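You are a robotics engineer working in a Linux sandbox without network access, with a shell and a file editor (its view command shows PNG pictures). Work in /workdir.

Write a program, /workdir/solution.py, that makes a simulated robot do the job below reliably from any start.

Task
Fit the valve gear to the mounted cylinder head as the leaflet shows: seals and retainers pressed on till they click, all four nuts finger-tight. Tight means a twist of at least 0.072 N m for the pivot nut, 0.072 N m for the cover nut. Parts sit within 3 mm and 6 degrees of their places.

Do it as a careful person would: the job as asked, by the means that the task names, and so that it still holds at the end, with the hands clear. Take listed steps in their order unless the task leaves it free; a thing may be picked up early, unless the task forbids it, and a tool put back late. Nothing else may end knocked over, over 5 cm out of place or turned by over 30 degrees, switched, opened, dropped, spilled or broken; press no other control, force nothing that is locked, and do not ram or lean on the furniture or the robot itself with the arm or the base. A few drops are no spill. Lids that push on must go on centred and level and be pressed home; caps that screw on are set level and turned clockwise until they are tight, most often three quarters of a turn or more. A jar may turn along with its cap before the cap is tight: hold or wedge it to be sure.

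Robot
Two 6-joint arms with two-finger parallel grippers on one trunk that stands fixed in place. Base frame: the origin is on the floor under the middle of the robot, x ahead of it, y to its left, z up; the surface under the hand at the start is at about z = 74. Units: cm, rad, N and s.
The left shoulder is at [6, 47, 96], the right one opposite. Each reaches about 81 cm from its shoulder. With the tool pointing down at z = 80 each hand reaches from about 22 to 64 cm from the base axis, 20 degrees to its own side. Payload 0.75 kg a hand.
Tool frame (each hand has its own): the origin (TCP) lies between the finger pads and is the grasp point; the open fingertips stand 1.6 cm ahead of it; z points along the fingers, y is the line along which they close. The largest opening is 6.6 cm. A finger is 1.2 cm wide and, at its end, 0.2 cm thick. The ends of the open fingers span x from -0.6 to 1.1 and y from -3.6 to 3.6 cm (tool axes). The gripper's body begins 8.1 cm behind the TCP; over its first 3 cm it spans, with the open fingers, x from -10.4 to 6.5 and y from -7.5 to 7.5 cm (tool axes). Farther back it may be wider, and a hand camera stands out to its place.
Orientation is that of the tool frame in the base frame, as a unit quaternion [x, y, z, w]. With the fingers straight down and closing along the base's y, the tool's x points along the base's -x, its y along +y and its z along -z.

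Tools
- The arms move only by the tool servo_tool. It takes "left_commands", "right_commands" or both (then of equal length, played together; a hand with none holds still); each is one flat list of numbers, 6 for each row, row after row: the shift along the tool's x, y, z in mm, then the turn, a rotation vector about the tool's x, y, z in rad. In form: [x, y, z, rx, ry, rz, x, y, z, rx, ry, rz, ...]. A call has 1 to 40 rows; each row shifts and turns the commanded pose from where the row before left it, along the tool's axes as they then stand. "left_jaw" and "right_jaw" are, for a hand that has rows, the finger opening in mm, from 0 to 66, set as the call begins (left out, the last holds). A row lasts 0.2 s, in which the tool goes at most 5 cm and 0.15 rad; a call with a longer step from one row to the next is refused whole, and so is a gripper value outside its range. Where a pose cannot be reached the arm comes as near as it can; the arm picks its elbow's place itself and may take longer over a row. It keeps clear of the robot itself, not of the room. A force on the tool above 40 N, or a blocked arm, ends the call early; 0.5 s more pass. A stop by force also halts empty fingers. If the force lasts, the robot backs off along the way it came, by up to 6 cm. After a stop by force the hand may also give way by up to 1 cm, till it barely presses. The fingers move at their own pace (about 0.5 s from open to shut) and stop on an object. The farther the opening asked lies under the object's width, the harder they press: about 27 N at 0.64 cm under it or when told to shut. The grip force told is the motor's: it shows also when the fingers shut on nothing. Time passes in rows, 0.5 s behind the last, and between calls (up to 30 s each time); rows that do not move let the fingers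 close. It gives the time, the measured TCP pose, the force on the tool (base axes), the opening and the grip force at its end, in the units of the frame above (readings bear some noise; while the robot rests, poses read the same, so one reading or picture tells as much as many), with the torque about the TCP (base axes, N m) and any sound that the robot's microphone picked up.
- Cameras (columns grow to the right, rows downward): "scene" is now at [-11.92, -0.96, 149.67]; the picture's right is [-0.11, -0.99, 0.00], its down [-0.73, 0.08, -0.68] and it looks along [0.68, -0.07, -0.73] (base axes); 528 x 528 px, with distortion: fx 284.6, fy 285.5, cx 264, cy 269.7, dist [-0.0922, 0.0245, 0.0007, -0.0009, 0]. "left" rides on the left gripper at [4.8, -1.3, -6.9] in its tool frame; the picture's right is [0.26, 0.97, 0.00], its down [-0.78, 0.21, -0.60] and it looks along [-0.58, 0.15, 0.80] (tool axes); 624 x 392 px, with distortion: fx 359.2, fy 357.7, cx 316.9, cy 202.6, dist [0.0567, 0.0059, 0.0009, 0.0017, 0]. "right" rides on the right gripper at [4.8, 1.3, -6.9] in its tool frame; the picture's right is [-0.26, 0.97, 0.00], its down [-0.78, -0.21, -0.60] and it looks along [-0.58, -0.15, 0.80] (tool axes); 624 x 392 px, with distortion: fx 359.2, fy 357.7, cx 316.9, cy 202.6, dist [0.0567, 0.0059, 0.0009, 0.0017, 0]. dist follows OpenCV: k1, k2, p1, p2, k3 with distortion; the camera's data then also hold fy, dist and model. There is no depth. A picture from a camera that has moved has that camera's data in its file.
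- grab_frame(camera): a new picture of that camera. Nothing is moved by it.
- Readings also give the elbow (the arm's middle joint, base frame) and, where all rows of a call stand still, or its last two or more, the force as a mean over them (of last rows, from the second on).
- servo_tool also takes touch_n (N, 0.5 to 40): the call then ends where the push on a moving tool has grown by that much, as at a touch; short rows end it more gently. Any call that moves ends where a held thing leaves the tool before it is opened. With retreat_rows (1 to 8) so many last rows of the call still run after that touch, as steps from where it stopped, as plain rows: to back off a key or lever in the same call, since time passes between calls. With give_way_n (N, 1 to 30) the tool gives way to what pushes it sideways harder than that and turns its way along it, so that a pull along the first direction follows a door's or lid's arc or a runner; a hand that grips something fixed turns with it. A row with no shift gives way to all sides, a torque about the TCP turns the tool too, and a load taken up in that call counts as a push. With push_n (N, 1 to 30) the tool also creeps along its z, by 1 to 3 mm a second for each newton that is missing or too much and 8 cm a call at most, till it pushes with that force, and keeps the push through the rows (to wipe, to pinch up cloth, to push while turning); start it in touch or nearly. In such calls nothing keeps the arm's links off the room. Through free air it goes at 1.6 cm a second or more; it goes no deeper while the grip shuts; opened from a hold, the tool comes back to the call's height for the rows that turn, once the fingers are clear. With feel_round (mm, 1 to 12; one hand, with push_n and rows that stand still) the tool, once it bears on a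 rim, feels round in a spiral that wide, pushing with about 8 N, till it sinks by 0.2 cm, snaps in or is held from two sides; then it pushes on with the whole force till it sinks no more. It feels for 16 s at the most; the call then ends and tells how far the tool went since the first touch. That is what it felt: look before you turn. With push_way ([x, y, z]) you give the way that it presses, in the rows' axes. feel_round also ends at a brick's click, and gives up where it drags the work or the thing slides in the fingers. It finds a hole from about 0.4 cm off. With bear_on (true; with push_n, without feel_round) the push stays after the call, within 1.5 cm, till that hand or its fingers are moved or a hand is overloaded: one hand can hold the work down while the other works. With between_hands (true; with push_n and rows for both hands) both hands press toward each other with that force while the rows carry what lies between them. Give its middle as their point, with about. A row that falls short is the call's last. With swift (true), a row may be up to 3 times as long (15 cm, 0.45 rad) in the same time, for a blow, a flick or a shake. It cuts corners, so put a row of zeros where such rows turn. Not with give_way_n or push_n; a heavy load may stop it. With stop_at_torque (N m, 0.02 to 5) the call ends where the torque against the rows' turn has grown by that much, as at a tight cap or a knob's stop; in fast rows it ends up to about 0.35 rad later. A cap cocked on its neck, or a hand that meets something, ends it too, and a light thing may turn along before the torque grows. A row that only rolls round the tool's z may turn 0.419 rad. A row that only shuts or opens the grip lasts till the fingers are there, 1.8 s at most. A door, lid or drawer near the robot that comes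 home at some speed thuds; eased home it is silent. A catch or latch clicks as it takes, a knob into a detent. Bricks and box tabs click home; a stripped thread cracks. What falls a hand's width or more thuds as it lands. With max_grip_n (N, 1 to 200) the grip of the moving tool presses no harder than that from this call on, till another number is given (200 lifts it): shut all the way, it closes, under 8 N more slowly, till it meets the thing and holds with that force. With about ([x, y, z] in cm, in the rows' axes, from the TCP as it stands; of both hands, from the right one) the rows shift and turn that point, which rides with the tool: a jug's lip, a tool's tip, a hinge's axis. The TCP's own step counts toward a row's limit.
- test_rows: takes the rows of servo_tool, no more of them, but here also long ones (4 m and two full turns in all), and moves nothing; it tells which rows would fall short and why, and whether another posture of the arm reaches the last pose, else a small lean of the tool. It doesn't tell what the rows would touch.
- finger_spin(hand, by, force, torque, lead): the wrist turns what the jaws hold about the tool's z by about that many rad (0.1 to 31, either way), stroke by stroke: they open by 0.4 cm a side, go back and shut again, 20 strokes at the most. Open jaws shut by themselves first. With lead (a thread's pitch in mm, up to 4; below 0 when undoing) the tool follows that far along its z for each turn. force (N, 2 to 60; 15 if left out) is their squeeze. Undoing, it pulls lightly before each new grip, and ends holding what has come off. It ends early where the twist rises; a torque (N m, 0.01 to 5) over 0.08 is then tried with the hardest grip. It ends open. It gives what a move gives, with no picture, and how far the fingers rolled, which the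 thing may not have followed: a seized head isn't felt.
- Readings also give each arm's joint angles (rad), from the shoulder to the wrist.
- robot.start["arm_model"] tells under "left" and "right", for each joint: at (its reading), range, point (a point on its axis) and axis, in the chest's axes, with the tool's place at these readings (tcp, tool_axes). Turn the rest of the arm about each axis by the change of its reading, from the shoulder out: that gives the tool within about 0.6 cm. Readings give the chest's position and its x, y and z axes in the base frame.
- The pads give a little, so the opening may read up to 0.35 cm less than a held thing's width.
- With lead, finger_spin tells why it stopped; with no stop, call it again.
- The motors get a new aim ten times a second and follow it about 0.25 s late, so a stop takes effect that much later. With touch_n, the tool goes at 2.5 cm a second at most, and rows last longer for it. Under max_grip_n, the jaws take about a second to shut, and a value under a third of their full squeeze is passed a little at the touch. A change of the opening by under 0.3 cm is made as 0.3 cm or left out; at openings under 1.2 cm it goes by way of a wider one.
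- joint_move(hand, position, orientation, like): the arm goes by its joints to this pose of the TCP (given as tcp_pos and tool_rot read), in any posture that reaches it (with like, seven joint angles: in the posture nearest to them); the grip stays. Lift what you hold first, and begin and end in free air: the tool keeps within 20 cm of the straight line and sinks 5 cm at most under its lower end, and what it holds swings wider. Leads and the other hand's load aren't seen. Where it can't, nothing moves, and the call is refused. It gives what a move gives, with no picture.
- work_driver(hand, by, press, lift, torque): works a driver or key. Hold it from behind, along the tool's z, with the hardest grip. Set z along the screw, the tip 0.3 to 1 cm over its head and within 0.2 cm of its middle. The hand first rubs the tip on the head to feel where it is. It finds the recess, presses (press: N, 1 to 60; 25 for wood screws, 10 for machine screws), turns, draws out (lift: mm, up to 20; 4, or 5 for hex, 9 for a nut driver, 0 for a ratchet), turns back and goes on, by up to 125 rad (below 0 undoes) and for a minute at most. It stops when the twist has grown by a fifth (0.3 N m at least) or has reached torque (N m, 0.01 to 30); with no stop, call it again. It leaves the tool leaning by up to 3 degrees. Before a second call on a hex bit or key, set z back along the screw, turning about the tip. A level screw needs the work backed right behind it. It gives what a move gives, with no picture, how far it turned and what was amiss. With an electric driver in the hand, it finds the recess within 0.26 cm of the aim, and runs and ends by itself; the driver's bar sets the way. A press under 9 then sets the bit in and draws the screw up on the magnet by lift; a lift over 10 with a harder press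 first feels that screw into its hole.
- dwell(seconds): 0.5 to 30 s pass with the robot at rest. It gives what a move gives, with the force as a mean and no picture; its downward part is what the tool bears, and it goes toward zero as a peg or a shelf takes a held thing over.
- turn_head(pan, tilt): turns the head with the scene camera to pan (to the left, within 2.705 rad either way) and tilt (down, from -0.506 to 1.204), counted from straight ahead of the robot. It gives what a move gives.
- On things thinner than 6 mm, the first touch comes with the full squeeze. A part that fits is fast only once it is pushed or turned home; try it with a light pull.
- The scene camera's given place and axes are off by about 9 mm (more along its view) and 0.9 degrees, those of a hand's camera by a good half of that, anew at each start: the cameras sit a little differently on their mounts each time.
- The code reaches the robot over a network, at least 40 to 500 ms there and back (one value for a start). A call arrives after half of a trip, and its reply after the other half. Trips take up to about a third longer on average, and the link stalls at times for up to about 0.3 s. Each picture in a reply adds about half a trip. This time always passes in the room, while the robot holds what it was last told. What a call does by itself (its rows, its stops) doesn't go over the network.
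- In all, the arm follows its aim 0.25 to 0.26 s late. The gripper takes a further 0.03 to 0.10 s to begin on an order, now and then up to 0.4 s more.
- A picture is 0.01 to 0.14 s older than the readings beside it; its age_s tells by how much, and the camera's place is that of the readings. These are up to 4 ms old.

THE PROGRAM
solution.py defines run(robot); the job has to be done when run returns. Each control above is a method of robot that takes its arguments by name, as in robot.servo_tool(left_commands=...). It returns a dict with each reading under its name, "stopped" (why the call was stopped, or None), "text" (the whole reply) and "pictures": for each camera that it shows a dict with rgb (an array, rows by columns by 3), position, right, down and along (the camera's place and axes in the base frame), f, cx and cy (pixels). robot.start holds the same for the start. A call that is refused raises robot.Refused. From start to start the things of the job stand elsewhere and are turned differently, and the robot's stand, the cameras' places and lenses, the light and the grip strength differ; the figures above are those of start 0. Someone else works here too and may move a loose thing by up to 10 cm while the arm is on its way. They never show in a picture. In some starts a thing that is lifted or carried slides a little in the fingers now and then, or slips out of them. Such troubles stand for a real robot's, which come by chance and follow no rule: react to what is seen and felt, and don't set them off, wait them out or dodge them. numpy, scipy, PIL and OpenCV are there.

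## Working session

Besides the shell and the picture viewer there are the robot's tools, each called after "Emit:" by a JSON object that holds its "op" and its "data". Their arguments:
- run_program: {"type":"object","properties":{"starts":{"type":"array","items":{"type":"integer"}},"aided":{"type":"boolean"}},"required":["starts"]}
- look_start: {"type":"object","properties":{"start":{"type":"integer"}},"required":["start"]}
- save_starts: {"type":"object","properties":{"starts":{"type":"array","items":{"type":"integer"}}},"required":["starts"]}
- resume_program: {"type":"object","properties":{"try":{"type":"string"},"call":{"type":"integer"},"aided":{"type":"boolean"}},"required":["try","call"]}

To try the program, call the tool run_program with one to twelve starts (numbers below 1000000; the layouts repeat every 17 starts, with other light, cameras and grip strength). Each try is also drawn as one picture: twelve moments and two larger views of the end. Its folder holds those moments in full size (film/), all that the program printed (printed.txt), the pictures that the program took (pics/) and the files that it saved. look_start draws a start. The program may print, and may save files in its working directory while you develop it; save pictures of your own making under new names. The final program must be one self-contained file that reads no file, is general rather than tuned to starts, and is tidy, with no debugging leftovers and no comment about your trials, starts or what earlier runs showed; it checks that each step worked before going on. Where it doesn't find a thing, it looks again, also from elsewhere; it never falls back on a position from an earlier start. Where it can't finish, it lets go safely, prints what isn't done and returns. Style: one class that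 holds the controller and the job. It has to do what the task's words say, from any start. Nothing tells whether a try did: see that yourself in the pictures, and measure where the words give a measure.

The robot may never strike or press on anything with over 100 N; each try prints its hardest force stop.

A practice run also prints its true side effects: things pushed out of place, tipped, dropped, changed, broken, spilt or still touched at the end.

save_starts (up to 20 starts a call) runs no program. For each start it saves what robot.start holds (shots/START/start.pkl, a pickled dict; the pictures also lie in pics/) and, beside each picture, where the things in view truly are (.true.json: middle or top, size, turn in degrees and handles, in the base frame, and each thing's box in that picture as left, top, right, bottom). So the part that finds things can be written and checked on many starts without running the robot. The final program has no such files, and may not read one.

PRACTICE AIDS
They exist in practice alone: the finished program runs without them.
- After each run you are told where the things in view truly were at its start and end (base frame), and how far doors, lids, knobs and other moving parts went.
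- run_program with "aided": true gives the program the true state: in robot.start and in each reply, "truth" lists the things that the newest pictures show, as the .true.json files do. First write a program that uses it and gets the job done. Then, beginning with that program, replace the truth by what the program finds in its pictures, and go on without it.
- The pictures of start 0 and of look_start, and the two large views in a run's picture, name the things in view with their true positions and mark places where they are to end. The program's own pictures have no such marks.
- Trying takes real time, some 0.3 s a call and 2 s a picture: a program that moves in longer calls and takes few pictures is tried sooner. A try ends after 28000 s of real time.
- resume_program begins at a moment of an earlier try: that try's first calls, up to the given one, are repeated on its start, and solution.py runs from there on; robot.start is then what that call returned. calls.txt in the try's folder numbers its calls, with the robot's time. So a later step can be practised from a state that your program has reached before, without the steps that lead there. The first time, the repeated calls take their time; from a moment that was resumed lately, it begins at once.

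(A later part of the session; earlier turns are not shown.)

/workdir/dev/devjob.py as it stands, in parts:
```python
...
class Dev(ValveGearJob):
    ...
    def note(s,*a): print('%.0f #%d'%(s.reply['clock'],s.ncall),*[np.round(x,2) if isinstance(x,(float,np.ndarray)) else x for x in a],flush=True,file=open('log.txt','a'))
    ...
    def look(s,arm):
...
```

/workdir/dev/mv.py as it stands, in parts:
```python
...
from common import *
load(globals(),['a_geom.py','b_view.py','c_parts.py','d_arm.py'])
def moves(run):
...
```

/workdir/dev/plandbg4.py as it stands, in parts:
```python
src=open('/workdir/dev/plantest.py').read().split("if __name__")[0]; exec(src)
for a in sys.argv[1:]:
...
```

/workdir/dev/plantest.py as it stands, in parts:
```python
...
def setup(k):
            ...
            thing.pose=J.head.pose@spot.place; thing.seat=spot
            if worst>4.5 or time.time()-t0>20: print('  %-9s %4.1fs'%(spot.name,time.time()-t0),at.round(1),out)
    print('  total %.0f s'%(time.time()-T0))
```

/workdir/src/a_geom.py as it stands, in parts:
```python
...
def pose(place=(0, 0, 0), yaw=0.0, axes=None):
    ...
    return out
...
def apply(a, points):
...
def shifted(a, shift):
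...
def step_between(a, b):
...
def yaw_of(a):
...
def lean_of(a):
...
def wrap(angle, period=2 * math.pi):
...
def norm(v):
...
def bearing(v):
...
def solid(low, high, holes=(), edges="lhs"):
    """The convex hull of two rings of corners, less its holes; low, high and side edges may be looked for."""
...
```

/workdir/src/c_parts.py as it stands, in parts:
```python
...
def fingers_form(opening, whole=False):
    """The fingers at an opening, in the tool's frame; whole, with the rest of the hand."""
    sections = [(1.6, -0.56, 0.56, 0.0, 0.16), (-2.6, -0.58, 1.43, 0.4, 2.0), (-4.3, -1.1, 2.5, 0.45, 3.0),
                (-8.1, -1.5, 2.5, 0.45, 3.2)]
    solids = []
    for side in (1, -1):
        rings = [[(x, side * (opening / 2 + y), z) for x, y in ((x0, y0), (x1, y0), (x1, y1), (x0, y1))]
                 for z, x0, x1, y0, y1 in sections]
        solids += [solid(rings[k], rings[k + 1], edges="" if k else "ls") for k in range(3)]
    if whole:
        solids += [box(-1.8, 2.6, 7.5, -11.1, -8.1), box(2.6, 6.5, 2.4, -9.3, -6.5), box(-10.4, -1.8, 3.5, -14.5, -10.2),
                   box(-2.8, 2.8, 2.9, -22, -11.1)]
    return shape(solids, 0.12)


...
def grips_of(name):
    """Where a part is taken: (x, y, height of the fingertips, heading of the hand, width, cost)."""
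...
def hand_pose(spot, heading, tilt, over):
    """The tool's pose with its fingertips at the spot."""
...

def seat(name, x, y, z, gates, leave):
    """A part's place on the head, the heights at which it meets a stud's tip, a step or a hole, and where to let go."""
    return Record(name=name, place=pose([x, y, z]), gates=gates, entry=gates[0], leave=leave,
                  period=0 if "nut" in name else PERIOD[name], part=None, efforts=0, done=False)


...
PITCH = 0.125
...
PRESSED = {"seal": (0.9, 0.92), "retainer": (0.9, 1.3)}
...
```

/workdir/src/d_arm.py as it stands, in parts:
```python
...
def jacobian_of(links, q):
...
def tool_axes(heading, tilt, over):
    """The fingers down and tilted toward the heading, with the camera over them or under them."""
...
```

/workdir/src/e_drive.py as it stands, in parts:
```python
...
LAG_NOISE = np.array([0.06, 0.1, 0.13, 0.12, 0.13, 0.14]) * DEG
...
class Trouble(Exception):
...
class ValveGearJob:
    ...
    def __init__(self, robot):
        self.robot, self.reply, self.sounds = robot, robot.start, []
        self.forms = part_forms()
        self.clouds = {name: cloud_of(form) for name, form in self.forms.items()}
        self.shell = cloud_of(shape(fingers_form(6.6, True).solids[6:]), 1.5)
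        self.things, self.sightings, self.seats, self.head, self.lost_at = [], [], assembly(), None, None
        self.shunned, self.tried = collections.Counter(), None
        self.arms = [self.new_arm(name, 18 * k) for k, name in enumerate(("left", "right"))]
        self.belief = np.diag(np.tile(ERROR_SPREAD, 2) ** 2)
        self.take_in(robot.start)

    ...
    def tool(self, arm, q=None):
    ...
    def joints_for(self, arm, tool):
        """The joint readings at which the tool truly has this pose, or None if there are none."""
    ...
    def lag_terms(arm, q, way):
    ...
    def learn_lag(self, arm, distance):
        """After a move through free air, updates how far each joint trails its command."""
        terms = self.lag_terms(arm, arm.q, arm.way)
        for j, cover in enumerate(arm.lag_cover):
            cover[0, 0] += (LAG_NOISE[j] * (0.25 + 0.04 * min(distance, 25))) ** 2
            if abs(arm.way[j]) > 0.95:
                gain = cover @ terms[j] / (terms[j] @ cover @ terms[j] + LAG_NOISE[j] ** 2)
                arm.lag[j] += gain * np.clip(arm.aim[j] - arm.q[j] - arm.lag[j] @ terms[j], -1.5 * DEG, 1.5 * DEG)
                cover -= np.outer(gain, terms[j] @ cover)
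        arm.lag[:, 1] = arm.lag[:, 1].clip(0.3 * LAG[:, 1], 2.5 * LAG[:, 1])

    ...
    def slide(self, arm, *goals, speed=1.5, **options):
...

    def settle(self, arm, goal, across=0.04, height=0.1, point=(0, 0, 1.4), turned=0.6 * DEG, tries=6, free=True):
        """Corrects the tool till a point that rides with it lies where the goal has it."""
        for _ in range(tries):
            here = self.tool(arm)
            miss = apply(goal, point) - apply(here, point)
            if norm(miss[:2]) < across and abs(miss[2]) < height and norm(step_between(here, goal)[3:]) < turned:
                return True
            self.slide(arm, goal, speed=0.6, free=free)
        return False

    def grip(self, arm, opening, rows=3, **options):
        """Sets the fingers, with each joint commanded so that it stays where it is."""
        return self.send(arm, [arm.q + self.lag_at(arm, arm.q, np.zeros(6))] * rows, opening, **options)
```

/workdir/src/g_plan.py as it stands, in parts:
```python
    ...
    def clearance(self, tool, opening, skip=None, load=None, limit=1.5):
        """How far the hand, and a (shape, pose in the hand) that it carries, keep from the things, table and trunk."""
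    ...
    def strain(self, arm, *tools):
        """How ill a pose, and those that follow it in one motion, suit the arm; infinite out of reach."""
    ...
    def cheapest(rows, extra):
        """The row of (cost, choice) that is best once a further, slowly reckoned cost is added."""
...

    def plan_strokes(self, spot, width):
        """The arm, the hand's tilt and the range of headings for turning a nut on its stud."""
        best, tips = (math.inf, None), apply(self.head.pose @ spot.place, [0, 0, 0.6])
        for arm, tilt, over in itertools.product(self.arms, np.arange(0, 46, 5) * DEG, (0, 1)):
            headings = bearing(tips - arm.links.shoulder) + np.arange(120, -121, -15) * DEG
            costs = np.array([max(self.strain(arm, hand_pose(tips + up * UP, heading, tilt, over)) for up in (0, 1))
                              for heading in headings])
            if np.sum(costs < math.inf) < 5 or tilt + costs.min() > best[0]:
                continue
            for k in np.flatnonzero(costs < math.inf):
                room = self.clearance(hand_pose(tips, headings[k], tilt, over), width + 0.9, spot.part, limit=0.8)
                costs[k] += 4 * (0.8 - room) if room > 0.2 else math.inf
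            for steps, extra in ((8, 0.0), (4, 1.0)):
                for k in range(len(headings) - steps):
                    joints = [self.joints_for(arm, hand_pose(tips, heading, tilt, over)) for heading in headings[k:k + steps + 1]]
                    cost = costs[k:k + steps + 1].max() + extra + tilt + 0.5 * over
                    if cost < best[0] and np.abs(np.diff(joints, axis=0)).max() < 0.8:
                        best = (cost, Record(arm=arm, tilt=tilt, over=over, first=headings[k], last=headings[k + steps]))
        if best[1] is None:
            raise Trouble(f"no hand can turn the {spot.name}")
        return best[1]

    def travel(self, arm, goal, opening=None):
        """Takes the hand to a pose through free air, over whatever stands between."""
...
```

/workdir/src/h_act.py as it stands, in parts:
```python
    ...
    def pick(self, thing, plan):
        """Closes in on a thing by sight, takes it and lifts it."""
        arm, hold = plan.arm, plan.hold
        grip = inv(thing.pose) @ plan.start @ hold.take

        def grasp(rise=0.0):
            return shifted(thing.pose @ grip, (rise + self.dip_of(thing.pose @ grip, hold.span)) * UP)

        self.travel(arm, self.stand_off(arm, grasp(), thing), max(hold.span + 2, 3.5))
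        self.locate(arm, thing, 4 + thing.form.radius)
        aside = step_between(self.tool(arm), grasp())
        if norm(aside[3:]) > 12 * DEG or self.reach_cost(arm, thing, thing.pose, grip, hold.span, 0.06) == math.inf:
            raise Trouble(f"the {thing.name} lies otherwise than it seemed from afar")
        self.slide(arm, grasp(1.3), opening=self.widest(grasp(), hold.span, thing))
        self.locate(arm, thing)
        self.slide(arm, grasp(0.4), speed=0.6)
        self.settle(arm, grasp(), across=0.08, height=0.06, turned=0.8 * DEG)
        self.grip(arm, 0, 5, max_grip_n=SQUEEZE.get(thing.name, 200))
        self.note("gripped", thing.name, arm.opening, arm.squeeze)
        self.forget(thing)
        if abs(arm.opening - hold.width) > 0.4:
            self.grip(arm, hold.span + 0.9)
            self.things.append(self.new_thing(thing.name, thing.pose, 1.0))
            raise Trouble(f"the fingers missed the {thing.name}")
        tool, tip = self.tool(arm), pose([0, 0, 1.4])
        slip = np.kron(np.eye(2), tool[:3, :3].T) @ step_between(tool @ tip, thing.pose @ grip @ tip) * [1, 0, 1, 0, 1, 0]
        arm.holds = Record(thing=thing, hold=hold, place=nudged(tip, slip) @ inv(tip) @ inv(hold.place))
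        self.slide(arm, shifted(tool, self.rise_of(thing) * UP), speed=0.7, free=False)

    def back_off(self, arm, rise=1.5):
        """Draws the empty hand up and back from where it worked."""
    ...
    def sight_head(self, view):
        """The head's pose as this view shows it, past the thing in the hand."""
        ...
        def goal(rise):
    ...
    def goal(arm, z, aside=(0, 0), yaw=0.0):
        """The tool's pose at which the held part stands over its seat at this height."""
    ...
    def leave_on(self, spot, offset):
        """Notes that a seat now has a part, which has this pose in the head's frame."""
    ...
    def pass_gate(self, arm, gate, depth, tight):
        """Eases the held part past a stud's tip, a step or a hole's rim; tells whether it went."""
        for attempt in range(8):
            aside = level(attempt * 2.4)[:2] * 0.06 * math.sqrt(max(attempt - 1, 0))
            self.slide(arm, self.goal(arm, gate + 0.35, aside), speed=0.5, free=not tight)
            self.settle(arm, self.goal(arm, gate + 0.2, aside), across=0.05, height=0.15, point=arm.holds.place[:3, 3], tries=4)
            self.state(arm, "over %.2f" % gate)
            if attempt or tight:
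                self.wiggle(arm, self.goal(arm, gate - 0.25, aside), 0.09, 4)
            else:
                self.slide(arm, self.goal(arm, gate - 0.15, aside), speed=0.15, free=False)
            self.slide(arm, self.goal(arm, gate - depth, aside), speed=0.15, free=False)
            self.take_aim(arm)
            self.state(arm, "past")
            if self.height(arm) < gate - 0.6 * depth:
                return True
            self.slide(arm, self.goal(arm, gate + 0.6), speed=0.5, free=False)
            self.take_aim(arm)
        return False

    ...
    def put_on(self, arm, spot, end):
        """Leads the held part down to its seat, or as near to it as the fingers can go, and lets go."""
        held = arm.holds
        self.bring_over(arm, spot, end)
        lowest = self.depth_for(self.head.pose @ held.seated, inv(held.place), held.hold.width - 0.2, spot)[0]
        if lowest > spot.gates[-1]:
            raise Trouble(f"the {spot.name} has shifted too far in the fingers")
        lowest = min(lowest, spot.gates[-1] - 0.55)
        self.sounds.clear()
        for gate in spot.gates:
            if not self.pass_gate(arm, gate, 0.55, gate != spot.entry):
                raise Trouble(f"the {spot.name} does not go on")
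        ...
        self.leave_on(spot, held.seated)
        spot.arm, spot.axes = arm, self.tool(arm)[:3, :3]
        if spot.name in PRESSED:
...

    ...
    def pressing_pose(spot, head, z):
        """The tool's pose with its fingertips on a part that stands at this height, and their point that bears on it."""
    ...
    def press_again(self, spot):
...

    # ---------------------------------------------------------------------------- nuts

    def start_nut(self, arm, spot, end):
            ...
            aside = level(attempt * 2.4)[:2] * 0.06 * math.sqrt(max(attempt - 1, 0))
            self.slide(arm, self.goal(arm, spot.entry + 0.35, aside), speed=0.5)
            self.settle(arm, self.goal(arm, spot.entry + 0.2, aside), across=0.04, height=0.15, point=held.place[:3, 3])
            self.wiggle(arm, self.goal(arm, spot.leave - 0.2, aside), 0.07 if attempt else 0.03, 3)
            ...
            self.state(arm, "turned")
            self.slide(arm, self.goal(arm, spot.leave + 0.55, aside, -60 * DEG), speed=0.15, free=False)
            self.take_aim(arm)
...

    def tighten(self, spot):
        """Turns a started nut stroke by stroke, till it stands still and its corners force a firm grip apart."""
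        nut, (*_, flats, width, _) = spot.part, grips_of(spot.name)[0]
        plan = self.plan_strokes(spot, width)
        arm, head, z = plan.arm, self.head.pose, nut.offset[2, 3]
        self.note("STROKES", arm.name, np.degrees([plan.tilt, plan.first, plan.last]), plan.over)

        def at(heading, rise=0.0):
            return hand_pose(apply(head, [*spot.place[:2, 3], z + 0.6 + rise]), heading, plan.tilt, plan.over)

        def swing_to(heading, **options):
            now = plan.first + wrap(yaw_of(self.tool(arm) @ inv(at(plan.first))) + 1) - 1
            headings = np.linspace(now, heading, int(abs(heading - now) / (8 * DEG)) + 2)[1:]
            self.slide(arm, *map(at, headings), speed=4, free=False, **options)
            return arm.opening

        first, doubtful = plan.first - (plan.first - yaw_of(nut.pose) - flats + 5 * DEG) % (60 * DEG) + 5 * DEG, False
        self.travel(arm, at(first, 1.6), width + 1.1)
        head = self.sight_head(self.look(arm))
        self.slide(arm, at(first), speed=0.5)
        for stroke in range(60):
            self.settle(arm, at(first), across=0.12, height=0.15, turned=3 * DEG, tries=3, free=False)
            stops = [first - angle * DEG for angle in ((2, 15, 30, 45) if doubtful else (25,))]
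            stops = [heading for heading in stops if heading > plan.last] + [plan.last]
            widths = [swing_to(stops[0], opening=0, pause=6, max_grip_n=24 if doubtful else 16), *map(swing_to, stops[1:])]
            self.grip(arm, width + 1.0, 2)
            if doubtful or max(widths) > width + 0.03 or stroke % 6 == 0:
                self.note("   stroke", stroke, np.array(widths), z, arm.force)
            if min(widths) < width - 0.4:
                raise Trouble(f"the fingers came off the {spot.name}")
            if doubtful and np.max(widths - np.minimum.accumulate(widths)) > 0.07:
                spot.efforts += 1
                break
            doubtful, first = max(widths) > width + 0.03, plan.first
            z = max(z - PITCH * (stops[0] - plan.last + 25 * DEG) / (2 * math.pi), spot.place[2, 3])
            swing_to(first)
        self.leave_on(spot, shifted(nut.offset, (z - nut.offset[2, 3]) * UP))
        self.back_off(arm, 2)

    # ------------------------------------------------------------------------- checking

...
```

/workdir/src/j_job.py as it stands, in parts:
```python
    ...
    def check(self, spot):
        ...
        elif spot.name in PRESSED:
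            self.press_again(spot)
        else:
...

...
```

```bash
cd /workdir; cat > dev/ed.py <<'E'
def sub(f,a,b):
    s=open('/workdir/src/'+f).read(); assert s.count(a)==1,(f,s.count(a),a); open('/workdir/src/'+f,'w').write(s.replace(a,b))
def between(f,a,b,new):
    """replace from the start of a up to (not including) b"""
    s=open('/workdir/src/'+f).read(); assert s.count(a)==1,(f,s.count(a),a); i=s.index(a); j=s.index(b,i+1) if b else len(s); open('/workdir/src/'+f,'w').write(s[:i]+new+s[j:])
E
python - <<'E'
import sys; sys.path.insert(0,'dev')
from ed import *
between('c_parts.py','''    """The fingers at an opening, in the tool''','    if whole:\n        solids +=','''    """What a hand's camera sees of the fingers at an opening, in the tool's frame; whole, all of the hand."""
    sections = [(1.6, -0.56, 0.56, 0.0, 0.16), (-2.6, -0.58, 1.43, 0.4, 2.0), (-4.3, -1.1, 2.5, 0.45, 3.0),
                (-8.1, -1.5, 2.5, 0.45, 3.2)]
    if whole:
        sections[1:] = [(0.8, -0.63, 0.7, 0.05, 0.45), (-4.0, -2.22, 1.8, 0.45, 2.4), (-4.6, -2.4, 2.5, 0.45, 3.0),
                        (-8.1, -2.8, 2.5, 0.45, 3.2)]
    solids = []
    for side in (1, -1):
        rings = [[(x, side * (opening / 2 + y), z) for x, y in ((x0, y0), (x1, y0), (x1, y1), (x0, y1))]
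                 for z, x0, x1, y0, y1 in sections]
        solids += [solid(rings[k], rings[k + 1], edges="" if k else "ls") for k in range(len(rings) - 1)]
''')
sub('e_drive.py','.solids[6:]','.solids[-4:]')
sub('e_drive.py','''GIVE = ''','''COMMAND_NOISE = np.repeat([0.07, 0.15 * DEG], 3)
GIVE = ''')
sub('e_drive.py','''        terms = self.lag_terms(arm, arm.q, arm.way)
        for j, cover in enumerate(arm.lag_cover):
            cover[0, 0] += (LAG_NOISE[j] * (0.25 + 0.04 * min(distance, 25))) ** 2
            if abs(arm.way[j]) > 0.95:
                gain = cover @ terms[j] / (terms[j] @ cover @ terms[j] + LAG_NOISE[j] ** 2)''','''        terms = self.lag_terms(arm, arm.q, arm.way)
        noise = LAG_NOISE ** 2 + np.linalg.pinv(jacobian_of(arm.links, arm.q)) ** 2 @ COMMAND_NOISE ** 2
        for j, cover in enumerate(arm.lag_cover):
            cover[0, 0] += (LAG_NOISE[j] * (0.2 + 0.04 * min(distance, 25))) ** 2
            if abs(arm.way[j]) > 0.95:
                gain = cover @ terms[j] / (terms[j] @ cover @ terms[j] + noise[j])''')
between('e_drive.py','    def settle(','    def grip(','''    def settle(self, arm, goal, across, height, point=(0, 0, 1.4), turned=1.2 * DEG, tries=5, free=True):
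        """Corrects the tool till a point that rides with it lies where the goal has it, asking less with each try."""
        for slack in 1.25 ** np.arange(tries):
            here = self.tool(arm)
            miss = (apply(goal, point) - apply(here, point)) / slack
            if norm(miss[:2]) < across and abs(miss[2]) < height and norm(step_between(here, goal)[3:]) < turned * slack:
                return
            self.slide(arm, goal, speed=0.6, free=free)

''')
sub('h_act.py','self.settle(arm, grasp(), across=0.08, height=0.06, turned=0.8 * DEG)','self.settle(arm, grasp(), 0.09, 0.09, tries=7)')
sub('h_act.py','''self.settle(arm, self.goal(arm, gate + 0.2, aside), across=0.05, height=0.15, point=arm.holds.place[:3, 3], tries=4)''','''self.settle(arm, self.goal(arm, gate + 0.3, aside), 0.06, 0.25, arm.holds.place[:3, 3], tries=3, free=False)''')
sub('h_act.py','''self.slide(arm, self.goal(arm, gate + 0.35, aside), speed=0.5, free=not tight)''','''self.slide(arm, self.goal(arm, gate + 0.4, aside), speed=0.5, free=not tight)''')
sub('h_act.py','''            self.slide(arm, self.goal(arm, spot.entry + 0.35, aside), speed=0.5)
            self.settle(arm, self.goal(arm, spot.entry + 0.2, aside), across=0.04, height=0.15, point=held.place[:3, 3])''','''            self.slide(arm, self.goal(arm, spot.entry + 0.4, aside), speed=0.5)
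            self.settle(arm, self.goal(arm, spot.entry + 0.3, aside), 0.05, 0.25, held.place[:3, 3], tries=4, free=False)''')
between('h_act.py','''        spot.arm, spot.axes = arm''','    # ---------------------------------------------------------------------------- nuts','''        self.back_off(arm, 1.5 if spot.name in PRESSED else 3)
        if spot.name in PRESSED:
            self.press(spot)

    def press(self, spot):
        """Presses a part down with both fingertips, harder and harder, till it clicks."""
        arm, axes = self.plan_press(spot)
        self.travel(arm, pressing_pose(spot, self.head.pose, axes, spot.entry + 1.2), 2.6)
        head = self.sight_head(self.look(arm))
        top = pressing_pose(spot, head, axes, spot.place[2, 3])
        self.slide(arm, pressing_pose(spot, head, axes, spot.entry + 0.5), speed=0.6, opening=PRESSED[spot.name][1], pause=4)
        self.slide(arm, shifted(top, 0.7 * UP), speed=0.3, free=False)
        self.settle(arm, shifted(top, 0.5 * UP), 0.07, 0.3, tries=3, free=False)
        self.slide(arm, top, speed=0.2, free=False)
        for force in (6, 12, 18, 24, 30 + 4 * min(spot.efforts, 2)):
            if self.clicked() or not self.slide(arm, top, push=-force * UP):
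                break
            self.note("    press", force, step_between(top, self.tool(arm))[:3] * 10, arm.force, arm.opening)
        spot.done, spot.efforts = self.clicked(), spot.efforts + 1
        self.slide(arm, shifted(top, 0.5 * UP), speed=0.3, free=False)
        self.slide(arm, pressing_pose(spot, head, axes, spot.entry + 0.3), speed=0.6, free=False)
        self.back_off(arm, 2)

    def clicked(self):
        return "snap" in self.sounds or "click" in self.sounds

''')
sub('j_job.py','self.press_again(spot)','self.press(spot)')
sub('c_parts.py','''def seat(name''','''def pressing_pose(spot, head, axes, z):
    """The tool's pose with its fingertips' lowest corners on a part that stands at this height over its seat."""
    corner = np.array([np.clip(-4 * axes[2, 0], -0.5, 0.5), 0, 1.6])
    return pose(apply(head, [*spot.place[:2, 3], z + PRESSED[spot.name][0]]) - axes @ corner, axes=axes)


def seat(name''')
sub('g_plan.py','''    def plan_strokes(''','''    def plan_press(self, spot):
        """The arm and the tool's axes for pressing a part home; a way that was tried before counts as worse."""
        rows = []
        for arm, heading, tilt, over in itertools.product(self.arms, np.arange(0, 360, 15), np.arange(0, 41, 5), (0, 1)):
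            axes = tool_axes(heading * DEG, tilt * DEG, over)
            tools = [pressing_pose(spot, self.head.pose, axes, z) for z in (spot.place[2, 3], spot.entry + 1.2)]
            turning = norm(step_between(self.tool(arm), tools[0])[3:])
            cost = self.strain(arm, *tools) + 2 * tilt * DEG + 0.2 * turning + 0.5 * arm.parked
            rows.append((cost + 0.6 * self.shunned[arm.name, heading // 60], (arm, heading, tools[0])))

        def crowding(choice):
            room = self.clearance(choice[2], PRESSED[spot.name][1] + 0.6, spot.part, limit=0.4)
            return 6 * (0.4 - room) if room > 0.1 else math.inf

        _, choice = self.cheapest(sorted(rows, key=lambda row: row[0]), crowding)
        if choice is None:
            raise Trouble(f"no hand can press the {spot.name}")
        self.shunned[choice[0].name, choice[1] // 60] += 1
        self.note("PRESS", choice[0].name, choice[1], 180 - lean_of(choice[2]) / DEG, _)
        return choice[0], choice[2][:3, :3]

    def plan_strokes(''')
between('h_act.py','    def tighten(','    # ------------------------------------------------------------------------- checking','''    def tighten(self, spot):
        """Turns a started nut stroke by stroke, till it stands still and its corners force a firm grip apart."""
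        nut, (*_, flats, width, _) = spot.part, grips_of(spot.name)[0]
        plan = self.plan_strokes(spot, width)
        arm, head, z, trim, misses = plan.arm, self.head.pose, nut.offset[2, 3], 0.0, 0
        self.note("STROKES", arm.name, np.degrees([plan.tilt, plan.first, plan.last]), plan.over)

        def at(heading, rise=0.0):
            return hand_pose(apply(head, [*spot.place[:2, 3], stroke_height(spot, z, plan.tilt) + trim + rise]),
                             heading, plan.tilt, plan.over)

        def swing_to(heading, **options):
            now = plan.first + wrap(yaw_of(self.tool(arm) @ inv(at(plan.first))) + 1) - 1
            headings = np.linspace(now, heading, int(abs(heading - now) / (8 * DEG)) + 2)[1:]
            self.slide(arm, *map(at, headings), speed=4, free=False, **options)
            return arm.opening

        first, doubtful = plan.first - (plan.first - yaw_of(nut.pose) - flats + 5 * DEG) % (60 * DEG) + 5 * DEG, False
        self.travel(arm, at(first, 1.8), width + 1.1)
        head = self.sight_head(self.look(arm))
        self.slide(arm, at(first, 0.3), speed=0.5)
        for stroke in range(70):
            self.settle(arm, at(first), 0.12, 0.17, turned=3 * DEG, tries=4, free=False)
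            stops = [first - angle * DEG for angle in ((2, 15, 30, 45) if doubtful else (25,))]
            stops = [heading for heading in stops if heading > plan.last] + [plan.last]
            widths = [swing_to(stops[0], opening=0, pause=6, max_grip_n=24 if doubtful else 16), *map(swing_to, stops[1:])]
            self.grip(arm, width + 1.0, 2)
            if doubtful or max(widths) > width + 0.03 or min(widths) < width - 0.3 or stroke % 6 == 0:
                self.note("   stroke", stroke, np.array(widths), z, trim, arm.force)
            if min(widths) < width - 0.3 or max(widths) > width + 0.28:
                trim, misses = trim + (0.1 if min(widths) > width - 0.3 else -0.1), misses + 1
                if abs(trim) > 0.45 or misses > 12:
                    raise Trouble(f"the fingers keep missing the {spot.name}")
            elif doubtful and np.max(widths - np.minimum.accumulate(widths)) > 0.07:
                spot.efforts += 1
                break
            else:
                doubtful = max(widths) > width + 0.03
                z = max(z - PITCH * (first - plan.last) / (2 * math.pi), spot.place[2, 3])
            first = plan.first
            swing_to(first)
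        self.leave_on(spot, shifted(nut.offset, (z - nut.offset[2, 3]) * UP))
        self.slide(arm, at(plan.last, 1.2), speed=0.6, free=False)
        self.back_off(arm, 1)

''')
sub('c_parts.py','''def seat(name''','''def stroke_height(spot, z, tilt):
    """The fingertips' height for turning a nut that stands at z: low on its flats, yet clear of what lies under them."""
    floor = spot.place[2, 3] + 0.42 if spot.name == "pivot nut" else z + 0.42
    return max(z + 0.2, floor + 0.3 * math.sin(tilt))


def seat(name''')
sub('g_plan.py','apply(self.head.pose @ spot.place, [0, 0, 0.6])','apply(self.head.pose @ spot.place, [0, 0, 0.45])')
sub('h_act.py','self.goal(arm, spot.leave + 0.55, aside, -60 * DEG)','self.goal(arm, spot.leave + 0.6, aside, -60 * DEG)')
E
python - <<'E'
s=open('/workdir/dev/plantest.py').read()
s=s.replace("            if worst>4.5","""            spot.part=thing
            try:
                if spot.name in PRESSED: J.note=lambda *a:notes.append(a); notes=[]; J.shunned.clear(); J.plan_press(spot); out+=' PRESS %s h%d t%d c%.1f'%notes[0][1:]; worst=max(worst,notes[0][-1]+2); J.shunned.clear()
                if 'nut' in spot.name: p=J.plan_strokes(spot,1.35); out+=' STROKES %s t%d %s %d'%(p.arm.name[0],round(p.tilt/DEG),'AB'[p.over],round((p.first-p.last)/DEG)); worst=max(worst,p.tilt/DEG/4)
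            except Trouble as e: out+=str(e); worst=99
            if worst>4.5""")
open('/workdir/dev/plantest.py','w').write(s)
E
export OMP_NUM_THREADS=1; (python dev/plantest.py 0 1 2 3 4 5 6 7 8 > /tmp/p1.txt 2>&1 &) ; timeout 570 python dev/plantest.py 9 10 11 12 13 14 15 16 > /tmp/p2.txt 2>&1; sleep 5; cat /tmp/p1.txt /tmp/p2.txt | grep -v total | cut -c1-200
```

```text
== layout 0 [45. -3.] 17 parts
  pivot nut  1.9s [-14.7  23.6]  [l t15 A c1.3 at[0. 0.] h34>-20 drop 0.8] STROKES r t20 A 120
== layout 1 [50. 22.] 17 parts
  rocker     0.9s [11.1 -1.1]  NONE yaw 68
  gasket    13.4s [  3.8 -17.6]  NONE yaw 0
== layout 2 [55.  2.] 17 parts
  plate      1.3s [-12.1 -33.3]  NONE yaw -168
  pivot nut  0.7s [-20.9  20.8]  [l t30 A c2.2 at[0. 0.] h97>-10 drop 0.8]no hand can turn the pivot nut
  pivot nut  2.3s [ 0.4 12.8]  [l t35 A c4.7 at[0. 0.] h-23>-10 drop 0.8]no hand can turn the pivot nut
  cover nut  1.0s [-19.   13.6]  [l t20 A c1.5 at[0. 0.] h93>-10 drop 0.7] STROKES l t20 A 60
  cover nut  0.9s [-6.9 -7.7]  [r t30 A c3.1 at[0. 0.] h-4>70 drop 0.7] STROKES r t30 A 60
== layout 3 [55.  7.] 17 parts
  plate      7.0s [-11.  -24.7]  [r t0 A c8.2 at[1.6 0. ] h-7>-75 STAGE] [l t30 A c5.7 at[2.6 0. ] h-75>0 drop 2.4]
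  pivot nut  1.5s [-1.6  9.1]  [l t35 B c3.2 at[0. 0.] h-75>30 drop 0.8]no hand can turn the pivot nut
  pivot nut  2.6s [-19.7 -28.7]  [r t0 B c4.3 at[0. 0.] h133>180 STAGE] [l t25 A c1.4 at[0. 0.] h-60>-10 drop 0.8] STROKES l t25 A 60
  gasket     1.2s [  2.9 -15.9]  [r t45 B c6.7 at[ 4.5 -3.5] h77>75 drop 2.0]
  cover nut  1.4s [ 3.6 14.1]  [l t15 A c1.2 at[0. 0.] h-36>-10 drop 0.7] STROKES l t20 A 120
  cover nut  0.6s [-14.1   4.9]  [l t35 A c2.2 at[0. 0.] h50>-10 drop 0.7]no hand can turn the cover nut
== layout 4 [50.  7.] 19 parts
  retainer   2.0s [11.4 -2.2]  NONE yaw -111 PRESS left h345 t10 c0.4
  pivot nut  1.4s [11.2 10.7]  [l t20 A c1.3 at[0. 0.] h-82>-20 drop 0.8] STROKES l t25 A 120
  cover nut  1.1s [ -2.  -34.9]  [r t30 A c1.9 at[0. 0.] h-100>80 drop 0.7] STROKES r t30 A 60
== layout 5 [45. -8.] 17 parts
  cover      2.8s [ 6.  29.9]  [l t0 A c7.3 at[0. 0.] h-172>-60 STAGE] [l t30 B c4.8 at[0.  5.8] h-150>-90 drop 0.2]
  cover nut  2.5s [-14.2  15.8]  [r t10 A c1.0 at[0. 0.] h56>70 drop 0.7] STROKES r t20 A 120
== layout 6 [50. 22.] 16 parts
== layout 7 [50. -8.] 17 parts
  pivot nut  1.7s [ 9.4 -1.3]  NONE yaw 134 STROKES r t20 A 120
  cover nut  1.3s [ 10.  -11.2]  [r t20 A c1.6 at[0. 0.] h50>70 drop 0.7] STROKES r t20 A 60
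== layout 8 [50.  2.] 17 parts
  plate     10.0s [ -6.4 -25. ]  [r t0 A c8.2 at[1.6 0. ] h158>-60 STAGE] [l t30 A c5.7 at[2.6 0. ] h-60>0 drop 2.4]
  rocker     0.5s [ 9.  -3.1]  NONE yaw 71
  pivot nut  1.2s [-23.1 -25.1]  [r t25 A c2.1 at[0. 0.] h172>70 drop 0.8] STROKES l t25 A 60
  gasket     6.2s [  3.7 -16.7]  [r t40 B c6.2 at[-4.7  2.3] h83>90 drop 2.8]
  cover nut  1.6s [-10.1  -1.4]  [r t30 A c1.9 at[0. 0.] h-15>60 drop 0.7] STROKES r t20 A 60
== layout 9 [55. -3.] 17 parts
  plate      1.7s [ -7.8 -35.2]  NONE yaw 97
  pivot nut  0.6s [ -8.6 -10.1]  [r t35 A c1.9 at[0. 0.] h109>70 drop 0.8] STROKES r t30 A 60
  pivot nut  0.7s [ 12.6 -14.3]  [r t30 A c2.4 at[0. 0.] h2>70 drop 0.8]no hand can turn the pivot nut
  gasket    26.7s [  3.6 -17.8]  [r t20 B c13.4 at[-4.7  2.3] h85>-135 STAGE] [r t15 B c5.7 at[-2.3 -4.8] h135>0 drop 1.4]
  cover nut  0.7s [-16.   16.5]  [l t35 A c2.0 at[0. 0.] h96>-20 drop 0.7] STROKES l t35 A 60
  cover nut  9.3s [-5.3 14. ]  [l t0 B c4.2 at[0. 0.] h-105>180 STAGE] [r t20 A c1.4 at[0. 0.] h60>70 drop 0.7] STROKES r t20 A 60
== layout 10 [55. -8.] 17 parts
  pivot nut  3.4s [-0.9 21.7]  [l t0 B c4.3 at[0. 0.] h-143>180 STAGE] [r t25 A c1.3 at[0. 0.] h60>70 drop 0.8] STROKES r t25 A 60
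  cover      3.0s [ 9.4 23.8]  [l t25 A c8.4 at[0.  5.8] h-7>-75 STAGE] [r t30 B c1.2 at[0. 0.] h15>0 drop 0.2]
  cover nut  0.5s [-13.9  30.2]  [l t40 A c3.4 at[0. 0.] h-153>-20 drop 0.7]no hand can turn the cover nut
== layout 11 [45.  2.] 16 parts
  pivot nut  4.7s [-2.2 -9. ]  [r t30 A c4.6 at[0. 0.] h45>70 drop 0.8] STROKES l t25 A 120
== layout 12 [45.  2.] 17 parts
  pivot nut  2.0s [-17.5  14.5]  [l t15 A c1.1 at[0. 0.] h-174>-20 drop 0.8] STROKES l t25 A 120
== layout 13 [50.  7.] 16 parts
  pivot nut  1.5s [-15.9  11. ]  [l t15 A c1.0 at[0. 0.] h162>-20 drop 0.8] STROKES l t25 A 120
  gasket    40.9s [  3.5 -19.4]  [r t15 B c9.5 at[-4.7  2.3] h88>-105 STAGE] [l t0 A c3.0 at[-4.7  0. ] h75>90 drop 0.7]
  cover nut  1.2s [ -4.5 -25. ]  [r t30 A c1.9 at[0. 0.] h-94>80 drop 0.7] STROKES r t30 A 60
== layout 14 [ 50. -18.] 17 parts
  rocker     4.6s [-0.8 -8.6]  NONE yaw -6
  pivot nut  3.4s [7.9 3.9]  NONE yaw -75 STROKES r t0 A 120
  cover nut  2.4s [ 8.7 11.1]  NONE yaw -1 STROKES r t0 A 120
== layout 15 [50. 22.] 16 parts
  cover nut  3.5s [10.  -7.8]  NONE yaw 25 STROKES l t0 A 120
== layout 16 [55. -3.] 16 parts
  plate      2.0s [-18.5 -14.6]  NONE yaw -29
  pivot nut  3.7s [-5.2 31.9]  [l t0 B c4.7 at[0. 0.] h-143>180 STAGE] [r t35 A c1.8 at[0. 0.] h-60>70 drop 0.8] STROKES r t30 A 60
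  pivot nut  0.9s [-19.8   5.1]  [r t25 A c2.0 at[0. 0.] h-20>70 drop 0.8]no hand can turn the pivot nut
  cover nut  0.6s [-11.  -17.8]  [r t40 A c3.9 at[0. 0.] h169>70 drop 0.7] STROKES l t35 A 60
  cover nut  1.0s [ -7.5 -25.3]  [r t20 A c1.5 at[0. 0.] h156>70 drop 0.7] STROKES r t20 A 60
```

```bash
cd /workdir; cat > dev/plandbg5.py <<'E'
exec(open('/workdir/dev/plantest.py').read().split("if __name__")[0])
for a in sys.argv[1:]:
    k,idx=map(int,a.split(':')); J=setup(k); J.things=[t for t in J.things if t.name in('head','leaflet')]
    for spot in J.seats[:idx+1]: J.leave_on(spot,spot.place)
    spot=J.seats[idx]; print('==',k,spot.name,spot.place[:2,3]); tips=apply(J.head.pose@spot.place,[0,0,.5]); width=grips_of(spot.name)[0][4]
    for arm,over,tilt in itertools.product(J.arms,(0,1),range(15,51,5)):
        hs=bearing(tips-arm.links.shoulder)+np.arange(75,-76,-10)*DEG; row=''
        for h in hs:
            P=hand_pose(tips,h,tilt*DEG,over); q=J.joints_for(arm,P); q1=J.joints_for(arm,shifted(P,UP))
            row+='    .' if q is None or q1 is None else '%4.1f%s'%(J.clearance(P,width+.7,spot.part,limit=.9),'*' if J.strain(arm,P,shifted(P,UP))==math.inf else ' ')
        if row.count('    .')<13 and (over==0 or tilt%10==0): print(arm.name[0],'AB'[over],tilt,'h%4d..'%round(hs[0]/DEG),row)
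E
python dev/plandbg5.py 2:11 2:12 3:16 10:15 16:11
```

```text
== 2 pivot nut [0.4 2.2]
l A 20 h  34..     .    .    .    .    . 0.3  0.2  0.0  0.2  0.3  0.3     .    .    .    .    .
l A 25 h  34..     .    .    .    . 0.3  0.3  0.2 -0.1 -0.0  0.2  0.3  0.3     .    .    .    .
l A 30 h  34..     .    .    . 0.3  0.3  0.2  0.2 -0.3 -0.3 -0.1  0.1  0.3  0.2     .    .    .
l A 35 h  34..     .    . 0.2  0.2  0.3  0.2  0.2 -0.3 -0.6 -0.4 -0.1  0.2  0.2  0.2     .    .
l A 40 h  34..     .    . 0.2  0.2  0.3  0.2  0.2 -0.3 -0.6 -0.6 -0.1  0.2  0.2  0.2     .    .
l A 45 h  34..     .    . 0.2  0.2  0.2  0.2  0.1 -0.3 -0.7 -0.7 -0.1  0.1  0.2  0.2     .    .
l A 50 h  34..     .    . 0.2  0.2  0.2  0.2  0.1 -0.3 -0.7 -0.7 -0.1  0.1  0.1  0.2     .    .
l B 20 h  34..     .    .    .    .    . 0.3  0.2     .    . 0.3  0.3     .    .    .    .    .
l B 30 h  34..     .    .    . 0.3  0.3  0.2  0.2 -0.3*-0.5*-0.3  0.0  0.3  0.2     .    .    .
l B 40 h  34..     .    . 0.2  0.2  0.3  0.2  0.2 -0.3 -0.6 -0.6 -0.1  0.2  0.2  0.2     .    .
l B 50 h  34..     .    . 0.2  0.2  0.2  0.2  0.1 -0.3 -0.7 -0.7 -0.1  0.1  0.1  0.2     .    .
r A 35 h 121..     .    .    .    .    .    . 0.2  0.3  0.2  0.3     .    .    .    .    .    .
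r A 40 h 121..     .    .    .    .    . 0.2  0.2  0.2  0.2  0.2  0.2     .    .    .    .    .
r A 45 h 121..     .    .    .    . 0.2  0.1  0.1  0.1  0.1  0.2  0.2  0.2     .    .    .    .
r A 50 h 121..     .    .    .    . 0.1  0.1  0.0  0.1  0.1  0.1  0.2  0.2     .    .    .    .
r B 40 h 121..     .    .    .    .    . 0.2  0.2  0.2* 0.2* 0.2  0.2     .    .    .    .    .
r B 50 h 121..     .    .    .    . 0.1  0.1  0.0  0.1  0.1  0.1  0.2  0.2     .    .    .    .
== 2 pivot nut [ 0.4 -2.2]
l A 30 h  31..     .    .    .    .    . 0.2  0.3  0.3  0.3  0.3  0.3     .    .    .    .    .
l A 35 h  31..     .    .    .    . 0.3  0.2  0.2  0.2  0.2  0.2  0.2  0.2     .    .    .    .
l A 40 h  31..     .    .    . 0.2  0.2  0.2  0.2  0.2  0.2  0.2  0.2  0.2  0.2     .    .    .
l A 45 h  31..     .    .    . 0.2  0.2  0.2  0.1  0.2  0.2  0.1  0.2  0.2  0.1     .    .    .
l A 50 h  31..     .    .    . 0.2  0.2  0.2  0.1  0.2  0.2 -0.1  0.1  0.1  0.1     .    .    .
l B 30 h  31..     .    .    .    .    . 0.2  0.3  0.2* 0.3* 0.3  0.3     .    .    .    .    .
l B 40 h  31..     .    .    . 0.2  0.2  0.2  0.2  0.2  0.2  0.2  0.2  0.2  0.2     .    .    .
l B 50 h  31..     .    .    . 0.2  0.2  0.2  0.1  0.2  0.1 -0.1  0.1  0.1  0.1     .    .    .
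r A 30 h 118..     .    .    .    .    . 0.2 -0.1 -0.3 -0.3  0.1  0.2     .    .    .    .    .
r A 35 h 118..     .    .    .    . 0.2  0.1 -0.3 -0.6 -0.4  0.1  0.2  0.3     .    .    .    .
r A 40 h 118..     .    .    . 0.2  0.2  0.1 -0.5 -0.6 -0.4  0.1  0.2  0.2  0.2     .    .    .
r A 45 h 118..     .    .    . 0.1  0.1  0.0 -0.5 -0.7 -0.4  0.1  0.2  0.2  0.2     .    .    .
r A 50 h 118..     .    .    . 0.1  0.1  0.1 -0.5 -0.7 -0.4  0.1  0.2  0.2  0.2     .    .    .
r B 30 h 118..     .    .    .    .    . 0.1 -0.2 -0.5*-0.4* 0.1  0.2     .    .    .    .    .
r B 40 h 118..     .    .    . 0.2  0.2  0.0 -0.5 -0.6 -0.4  0.1  0.2  0.2  0.2     .    .    .
r B 50 h 118..     .    .    . 0.1  0.1  0.0 -0.5 -0.7 -0.4  0.1  0.2  0.2  0.2     .    .    .
== 3 cover nut [ 0.  -5.7]
l A 25 h  32..     .    .    .    .    .    . 0.3  0.2  0.3  0.2     .    .    .    .    .    .
l A 30 h  32..     .    .    .    . 0.2  0.2  0.3  0.2  0.2  0.2  0.2  0.3     .    .    .    .
l A 35 h  32..     .    .    . 0.2  0.2  0.1  0.2  0.2  0.2  0.2  0.2  0.2  0.2     .    .    .
l A 40 h  32..     .    .    . 0.1  0.2  0.1  0.2  0.2  0.2  0.2  0.2  0.2  0.2     .    .    .
l A 45 h  32..     .    . 0.2* 0.1  0.2  0.1  0.1  0.1  0.2  0.2  0.2  0.2  0.2  0.2*    .    .
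l A 50 h  32..     .    . 0.1  0.1  0.1  0.1  0.1  0.1  0.1  0.1  0.2 -0.1  0.0 -0.1     .    .
l B 30 h  32..     .    .    .    . 0.2  0.2  0.3  0.2* 0.2* 0.2  0.2  0.3     .    .    .    .
l B 40 h  32..     .    .    . 0.1  0.2  0.1  0.2  0.2  0.2  0.2  0.2  0.2  0.2     .    .    .
l B 50 h  32..     .    . 0.2  0.1  0.1  0.1  0.1  0.1  0.1  0.2  0.2  0.2  0.1  0.2     .    .
r A 30 h 120..     .    .    .    .    .    . 0.3  0.3  0.3  0.3     .    .    .    .    .    .
r A 35 h 120..     .    .    .    . 0.2* 0.2  0.2  0.2  0.2  0.2  0.2  0.2*    .    .    .    .
r A 40 h 120..     .    .    .    . 0.2  0.2  0.2  0.2  0.2  0.2  0.2  0.2     .    .    .    .
r A 45 h 120..     .    .    . 0.2  0.2  0.2  0.2  0.2  0.2  0.2  0.1  0.2  0.1     .    .    .
r A 50 h 120..     .    .    . 0.2  0.2  0.2  0.2  0.2  0.2  0.2  0.1  0.1  0.1     .    .    .
r B 30 h 120..     .    .    .    .    .    . 0.3  0.3* 0.3* 0.3     .    .    .    .    .    .
r B 40 h 120..     .    .    .    . 0.2  0.2  0.2  0.2  0.2  0.2  0.2  0.2     .    .    .    .
r B 50 h 120..     .    .    . 0.2  0.2  0.2  0.2  0.2  0.2  0.2  0.1  0.1  0.1     .    .    .
== 10 cover nut [0.  5.7]
l A 35 h  30..     .    .    .    .    . 0.2  0.2  0.2  0.2  0.2  0.2     .    .    .    .    .
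l A 40 h  30..     .    .    .    . 0.2  0.2  0.2  0.2  0.2  0.2  0.2  0.2     .    .    .    .
l A 45 h  30..     .    .    .    . 0.2  0.1  0.2  0.2  0.2  0.2  0.2  0.2     .    .    .    .
l A 50 h  30..     .    .    . 0.1  0.1  0.1  0.2  0.2  0.2  0.2  0.2  0.2  0.2     .    .    .
l B 40 h  30..     .    .    .    . 0.2  0.2  0.2  0.2  0.2  0.2  0.2  0.2     .    .    .    .
l B 50 h  30..     .    .    . 0.1  0.1  0.1  0.2  0.2  0.2  0.2  0.2  0.2  0.2     .    .    .
r A 25 h 117..     .    .    .    .    . 0.3  0.3  0.3  0.2  0.3  0.3     .    .    .    .    .
r A 30 h 117..     .    .    .    . 0.3  0.3  0.2  0.2  0.2  0.3  0.2  0.2     .    .    .    .
r A 35 h 117..     .    .    . 0.2  0.2  0.2  0.2  0.2  0.2  0.2  0.2  0.2  0.2     .    .    .
r A 40 h 117..     .    .    . 0.2  0.2  0.2  0.2  0.1  0.2  0.2  0.1  0.2  0.1     .    .    .
r A 45 h 117..     .    . 0.2  0.2  0.2  0.2  0.2  0.1  0.2  0.1  0.1  0.2  0.1  0.2     .    .
r A 50 h 117..     .    . 0.2  0.1  0.1  0.2  0.1  0.1  0.1  0.1  0.1  0.1  0.1  0.1     .    .
r B 30 h 117..     .    .    .    . 0.3  0.3  0.2  0.2* 0.2* 0.2  0.2  0.2     .    .    .    .
r B 40 h 117..     .    .    . 0.2  0.2  0.2  0.2  0.1  0.2  0.2  0.1  0.2  0.1     .    .    .
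r B 50 h 117..     .    . 0.2  0.1  0.2  0.2  0.1  0.1  0.1  0.1  0.1  0.1  0.1  0.1     .    .
== 16 pivot nut [0.4 2.2]
l A 30 h  31..     .    .    .    .    . 0.2  0.1 -0.3 -0.3 -0.0  0.2     .    .    .    .    .
l A 35 h  31..     .    .    .    . 0.3  0.2  0.0 -0.4 -0.6 -0.3  0.1  0.2     .    .    .    .
l A 40 h  31..     .    .    . 0.2* 0.2  0.2  0.0 -0.5 -0.6 -0.5  0.1  0.2  0.2*    .    .    .
l A 45 h  31..     .    .    . 0.2  0.2  0.2  0.0 -0.5 -0.7 -0.5  0.1  0.2  0.1     .    .    .
l A 50 h  31..     .    .    . 0.2  0.2  0.2  0.0 -0.5 -0.7 -0.5  0.1  0.1  0.1     .    .    .
l B 30 h  31..     .    .    .    .    . 0.2  0.1 -0.4*-0.4*-0.2  0.1     .    .    .    .    .
l B 40 h  31..     .    .    . 0.2* 0.2  0.2  0.0 -0.5 -0.7 -0.5  0.1  0.2  0.2*    .    .    .
l B 50 h  31..     .    .    . 0.2  0.2  0.2  0.0 -0.5 -0.7 -0.5  0.1  0.1  0.1     .    .    .
r A 25 h 118..     .    .    .    .    .    . 0.3  0.3  0.3  0.3     .    .    .    .    .    .
r A 30 h 118..     .    .    .    . 0.2  0.2  0.3  0.3  0.3  0.3  0.2  0.3     .    .    .    .
r A 35 h 118..     .    .    . 0.2* 0.2  0.2  0.2  0.2  0.2  0.2  0.2  0.3  0.3*    .    .    .
r A 40 h 118..     .    .    . 0.2  0.2  0.2  0.2  0.2  0.2  0.2  0.2  0.2  0.2     .    .    .
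r A 45 h 118..     .    .    . 0.2  0.2  0.1  0.2  0.2  0.2  0.1  0.2  0.2  0.2     .    .    .
r A 50 h 118..     .    . 0.1  0.1  0.1  0.1 -0.1  0.2  0.2  0.1  0.2  0.2  0.2  0.2     .    .
r B 30 h 118..     .    .    .    . 0.2  0.2  0.3  0.3* 0.3* 0.3  0.2  0.3     .    .    .    .
r B 40 h 118..     .    .    . 0.2  0.2  0.2  0.2  0.2  0.2  0.2  0.2  0.2  0.2     .    .    .
r B 50 h 118..     .    . 0.1  0.1  0.1  0.1 -0.1  0.2  0.2  0.1  0.2  0.2  0.2  0.2     .    .
```

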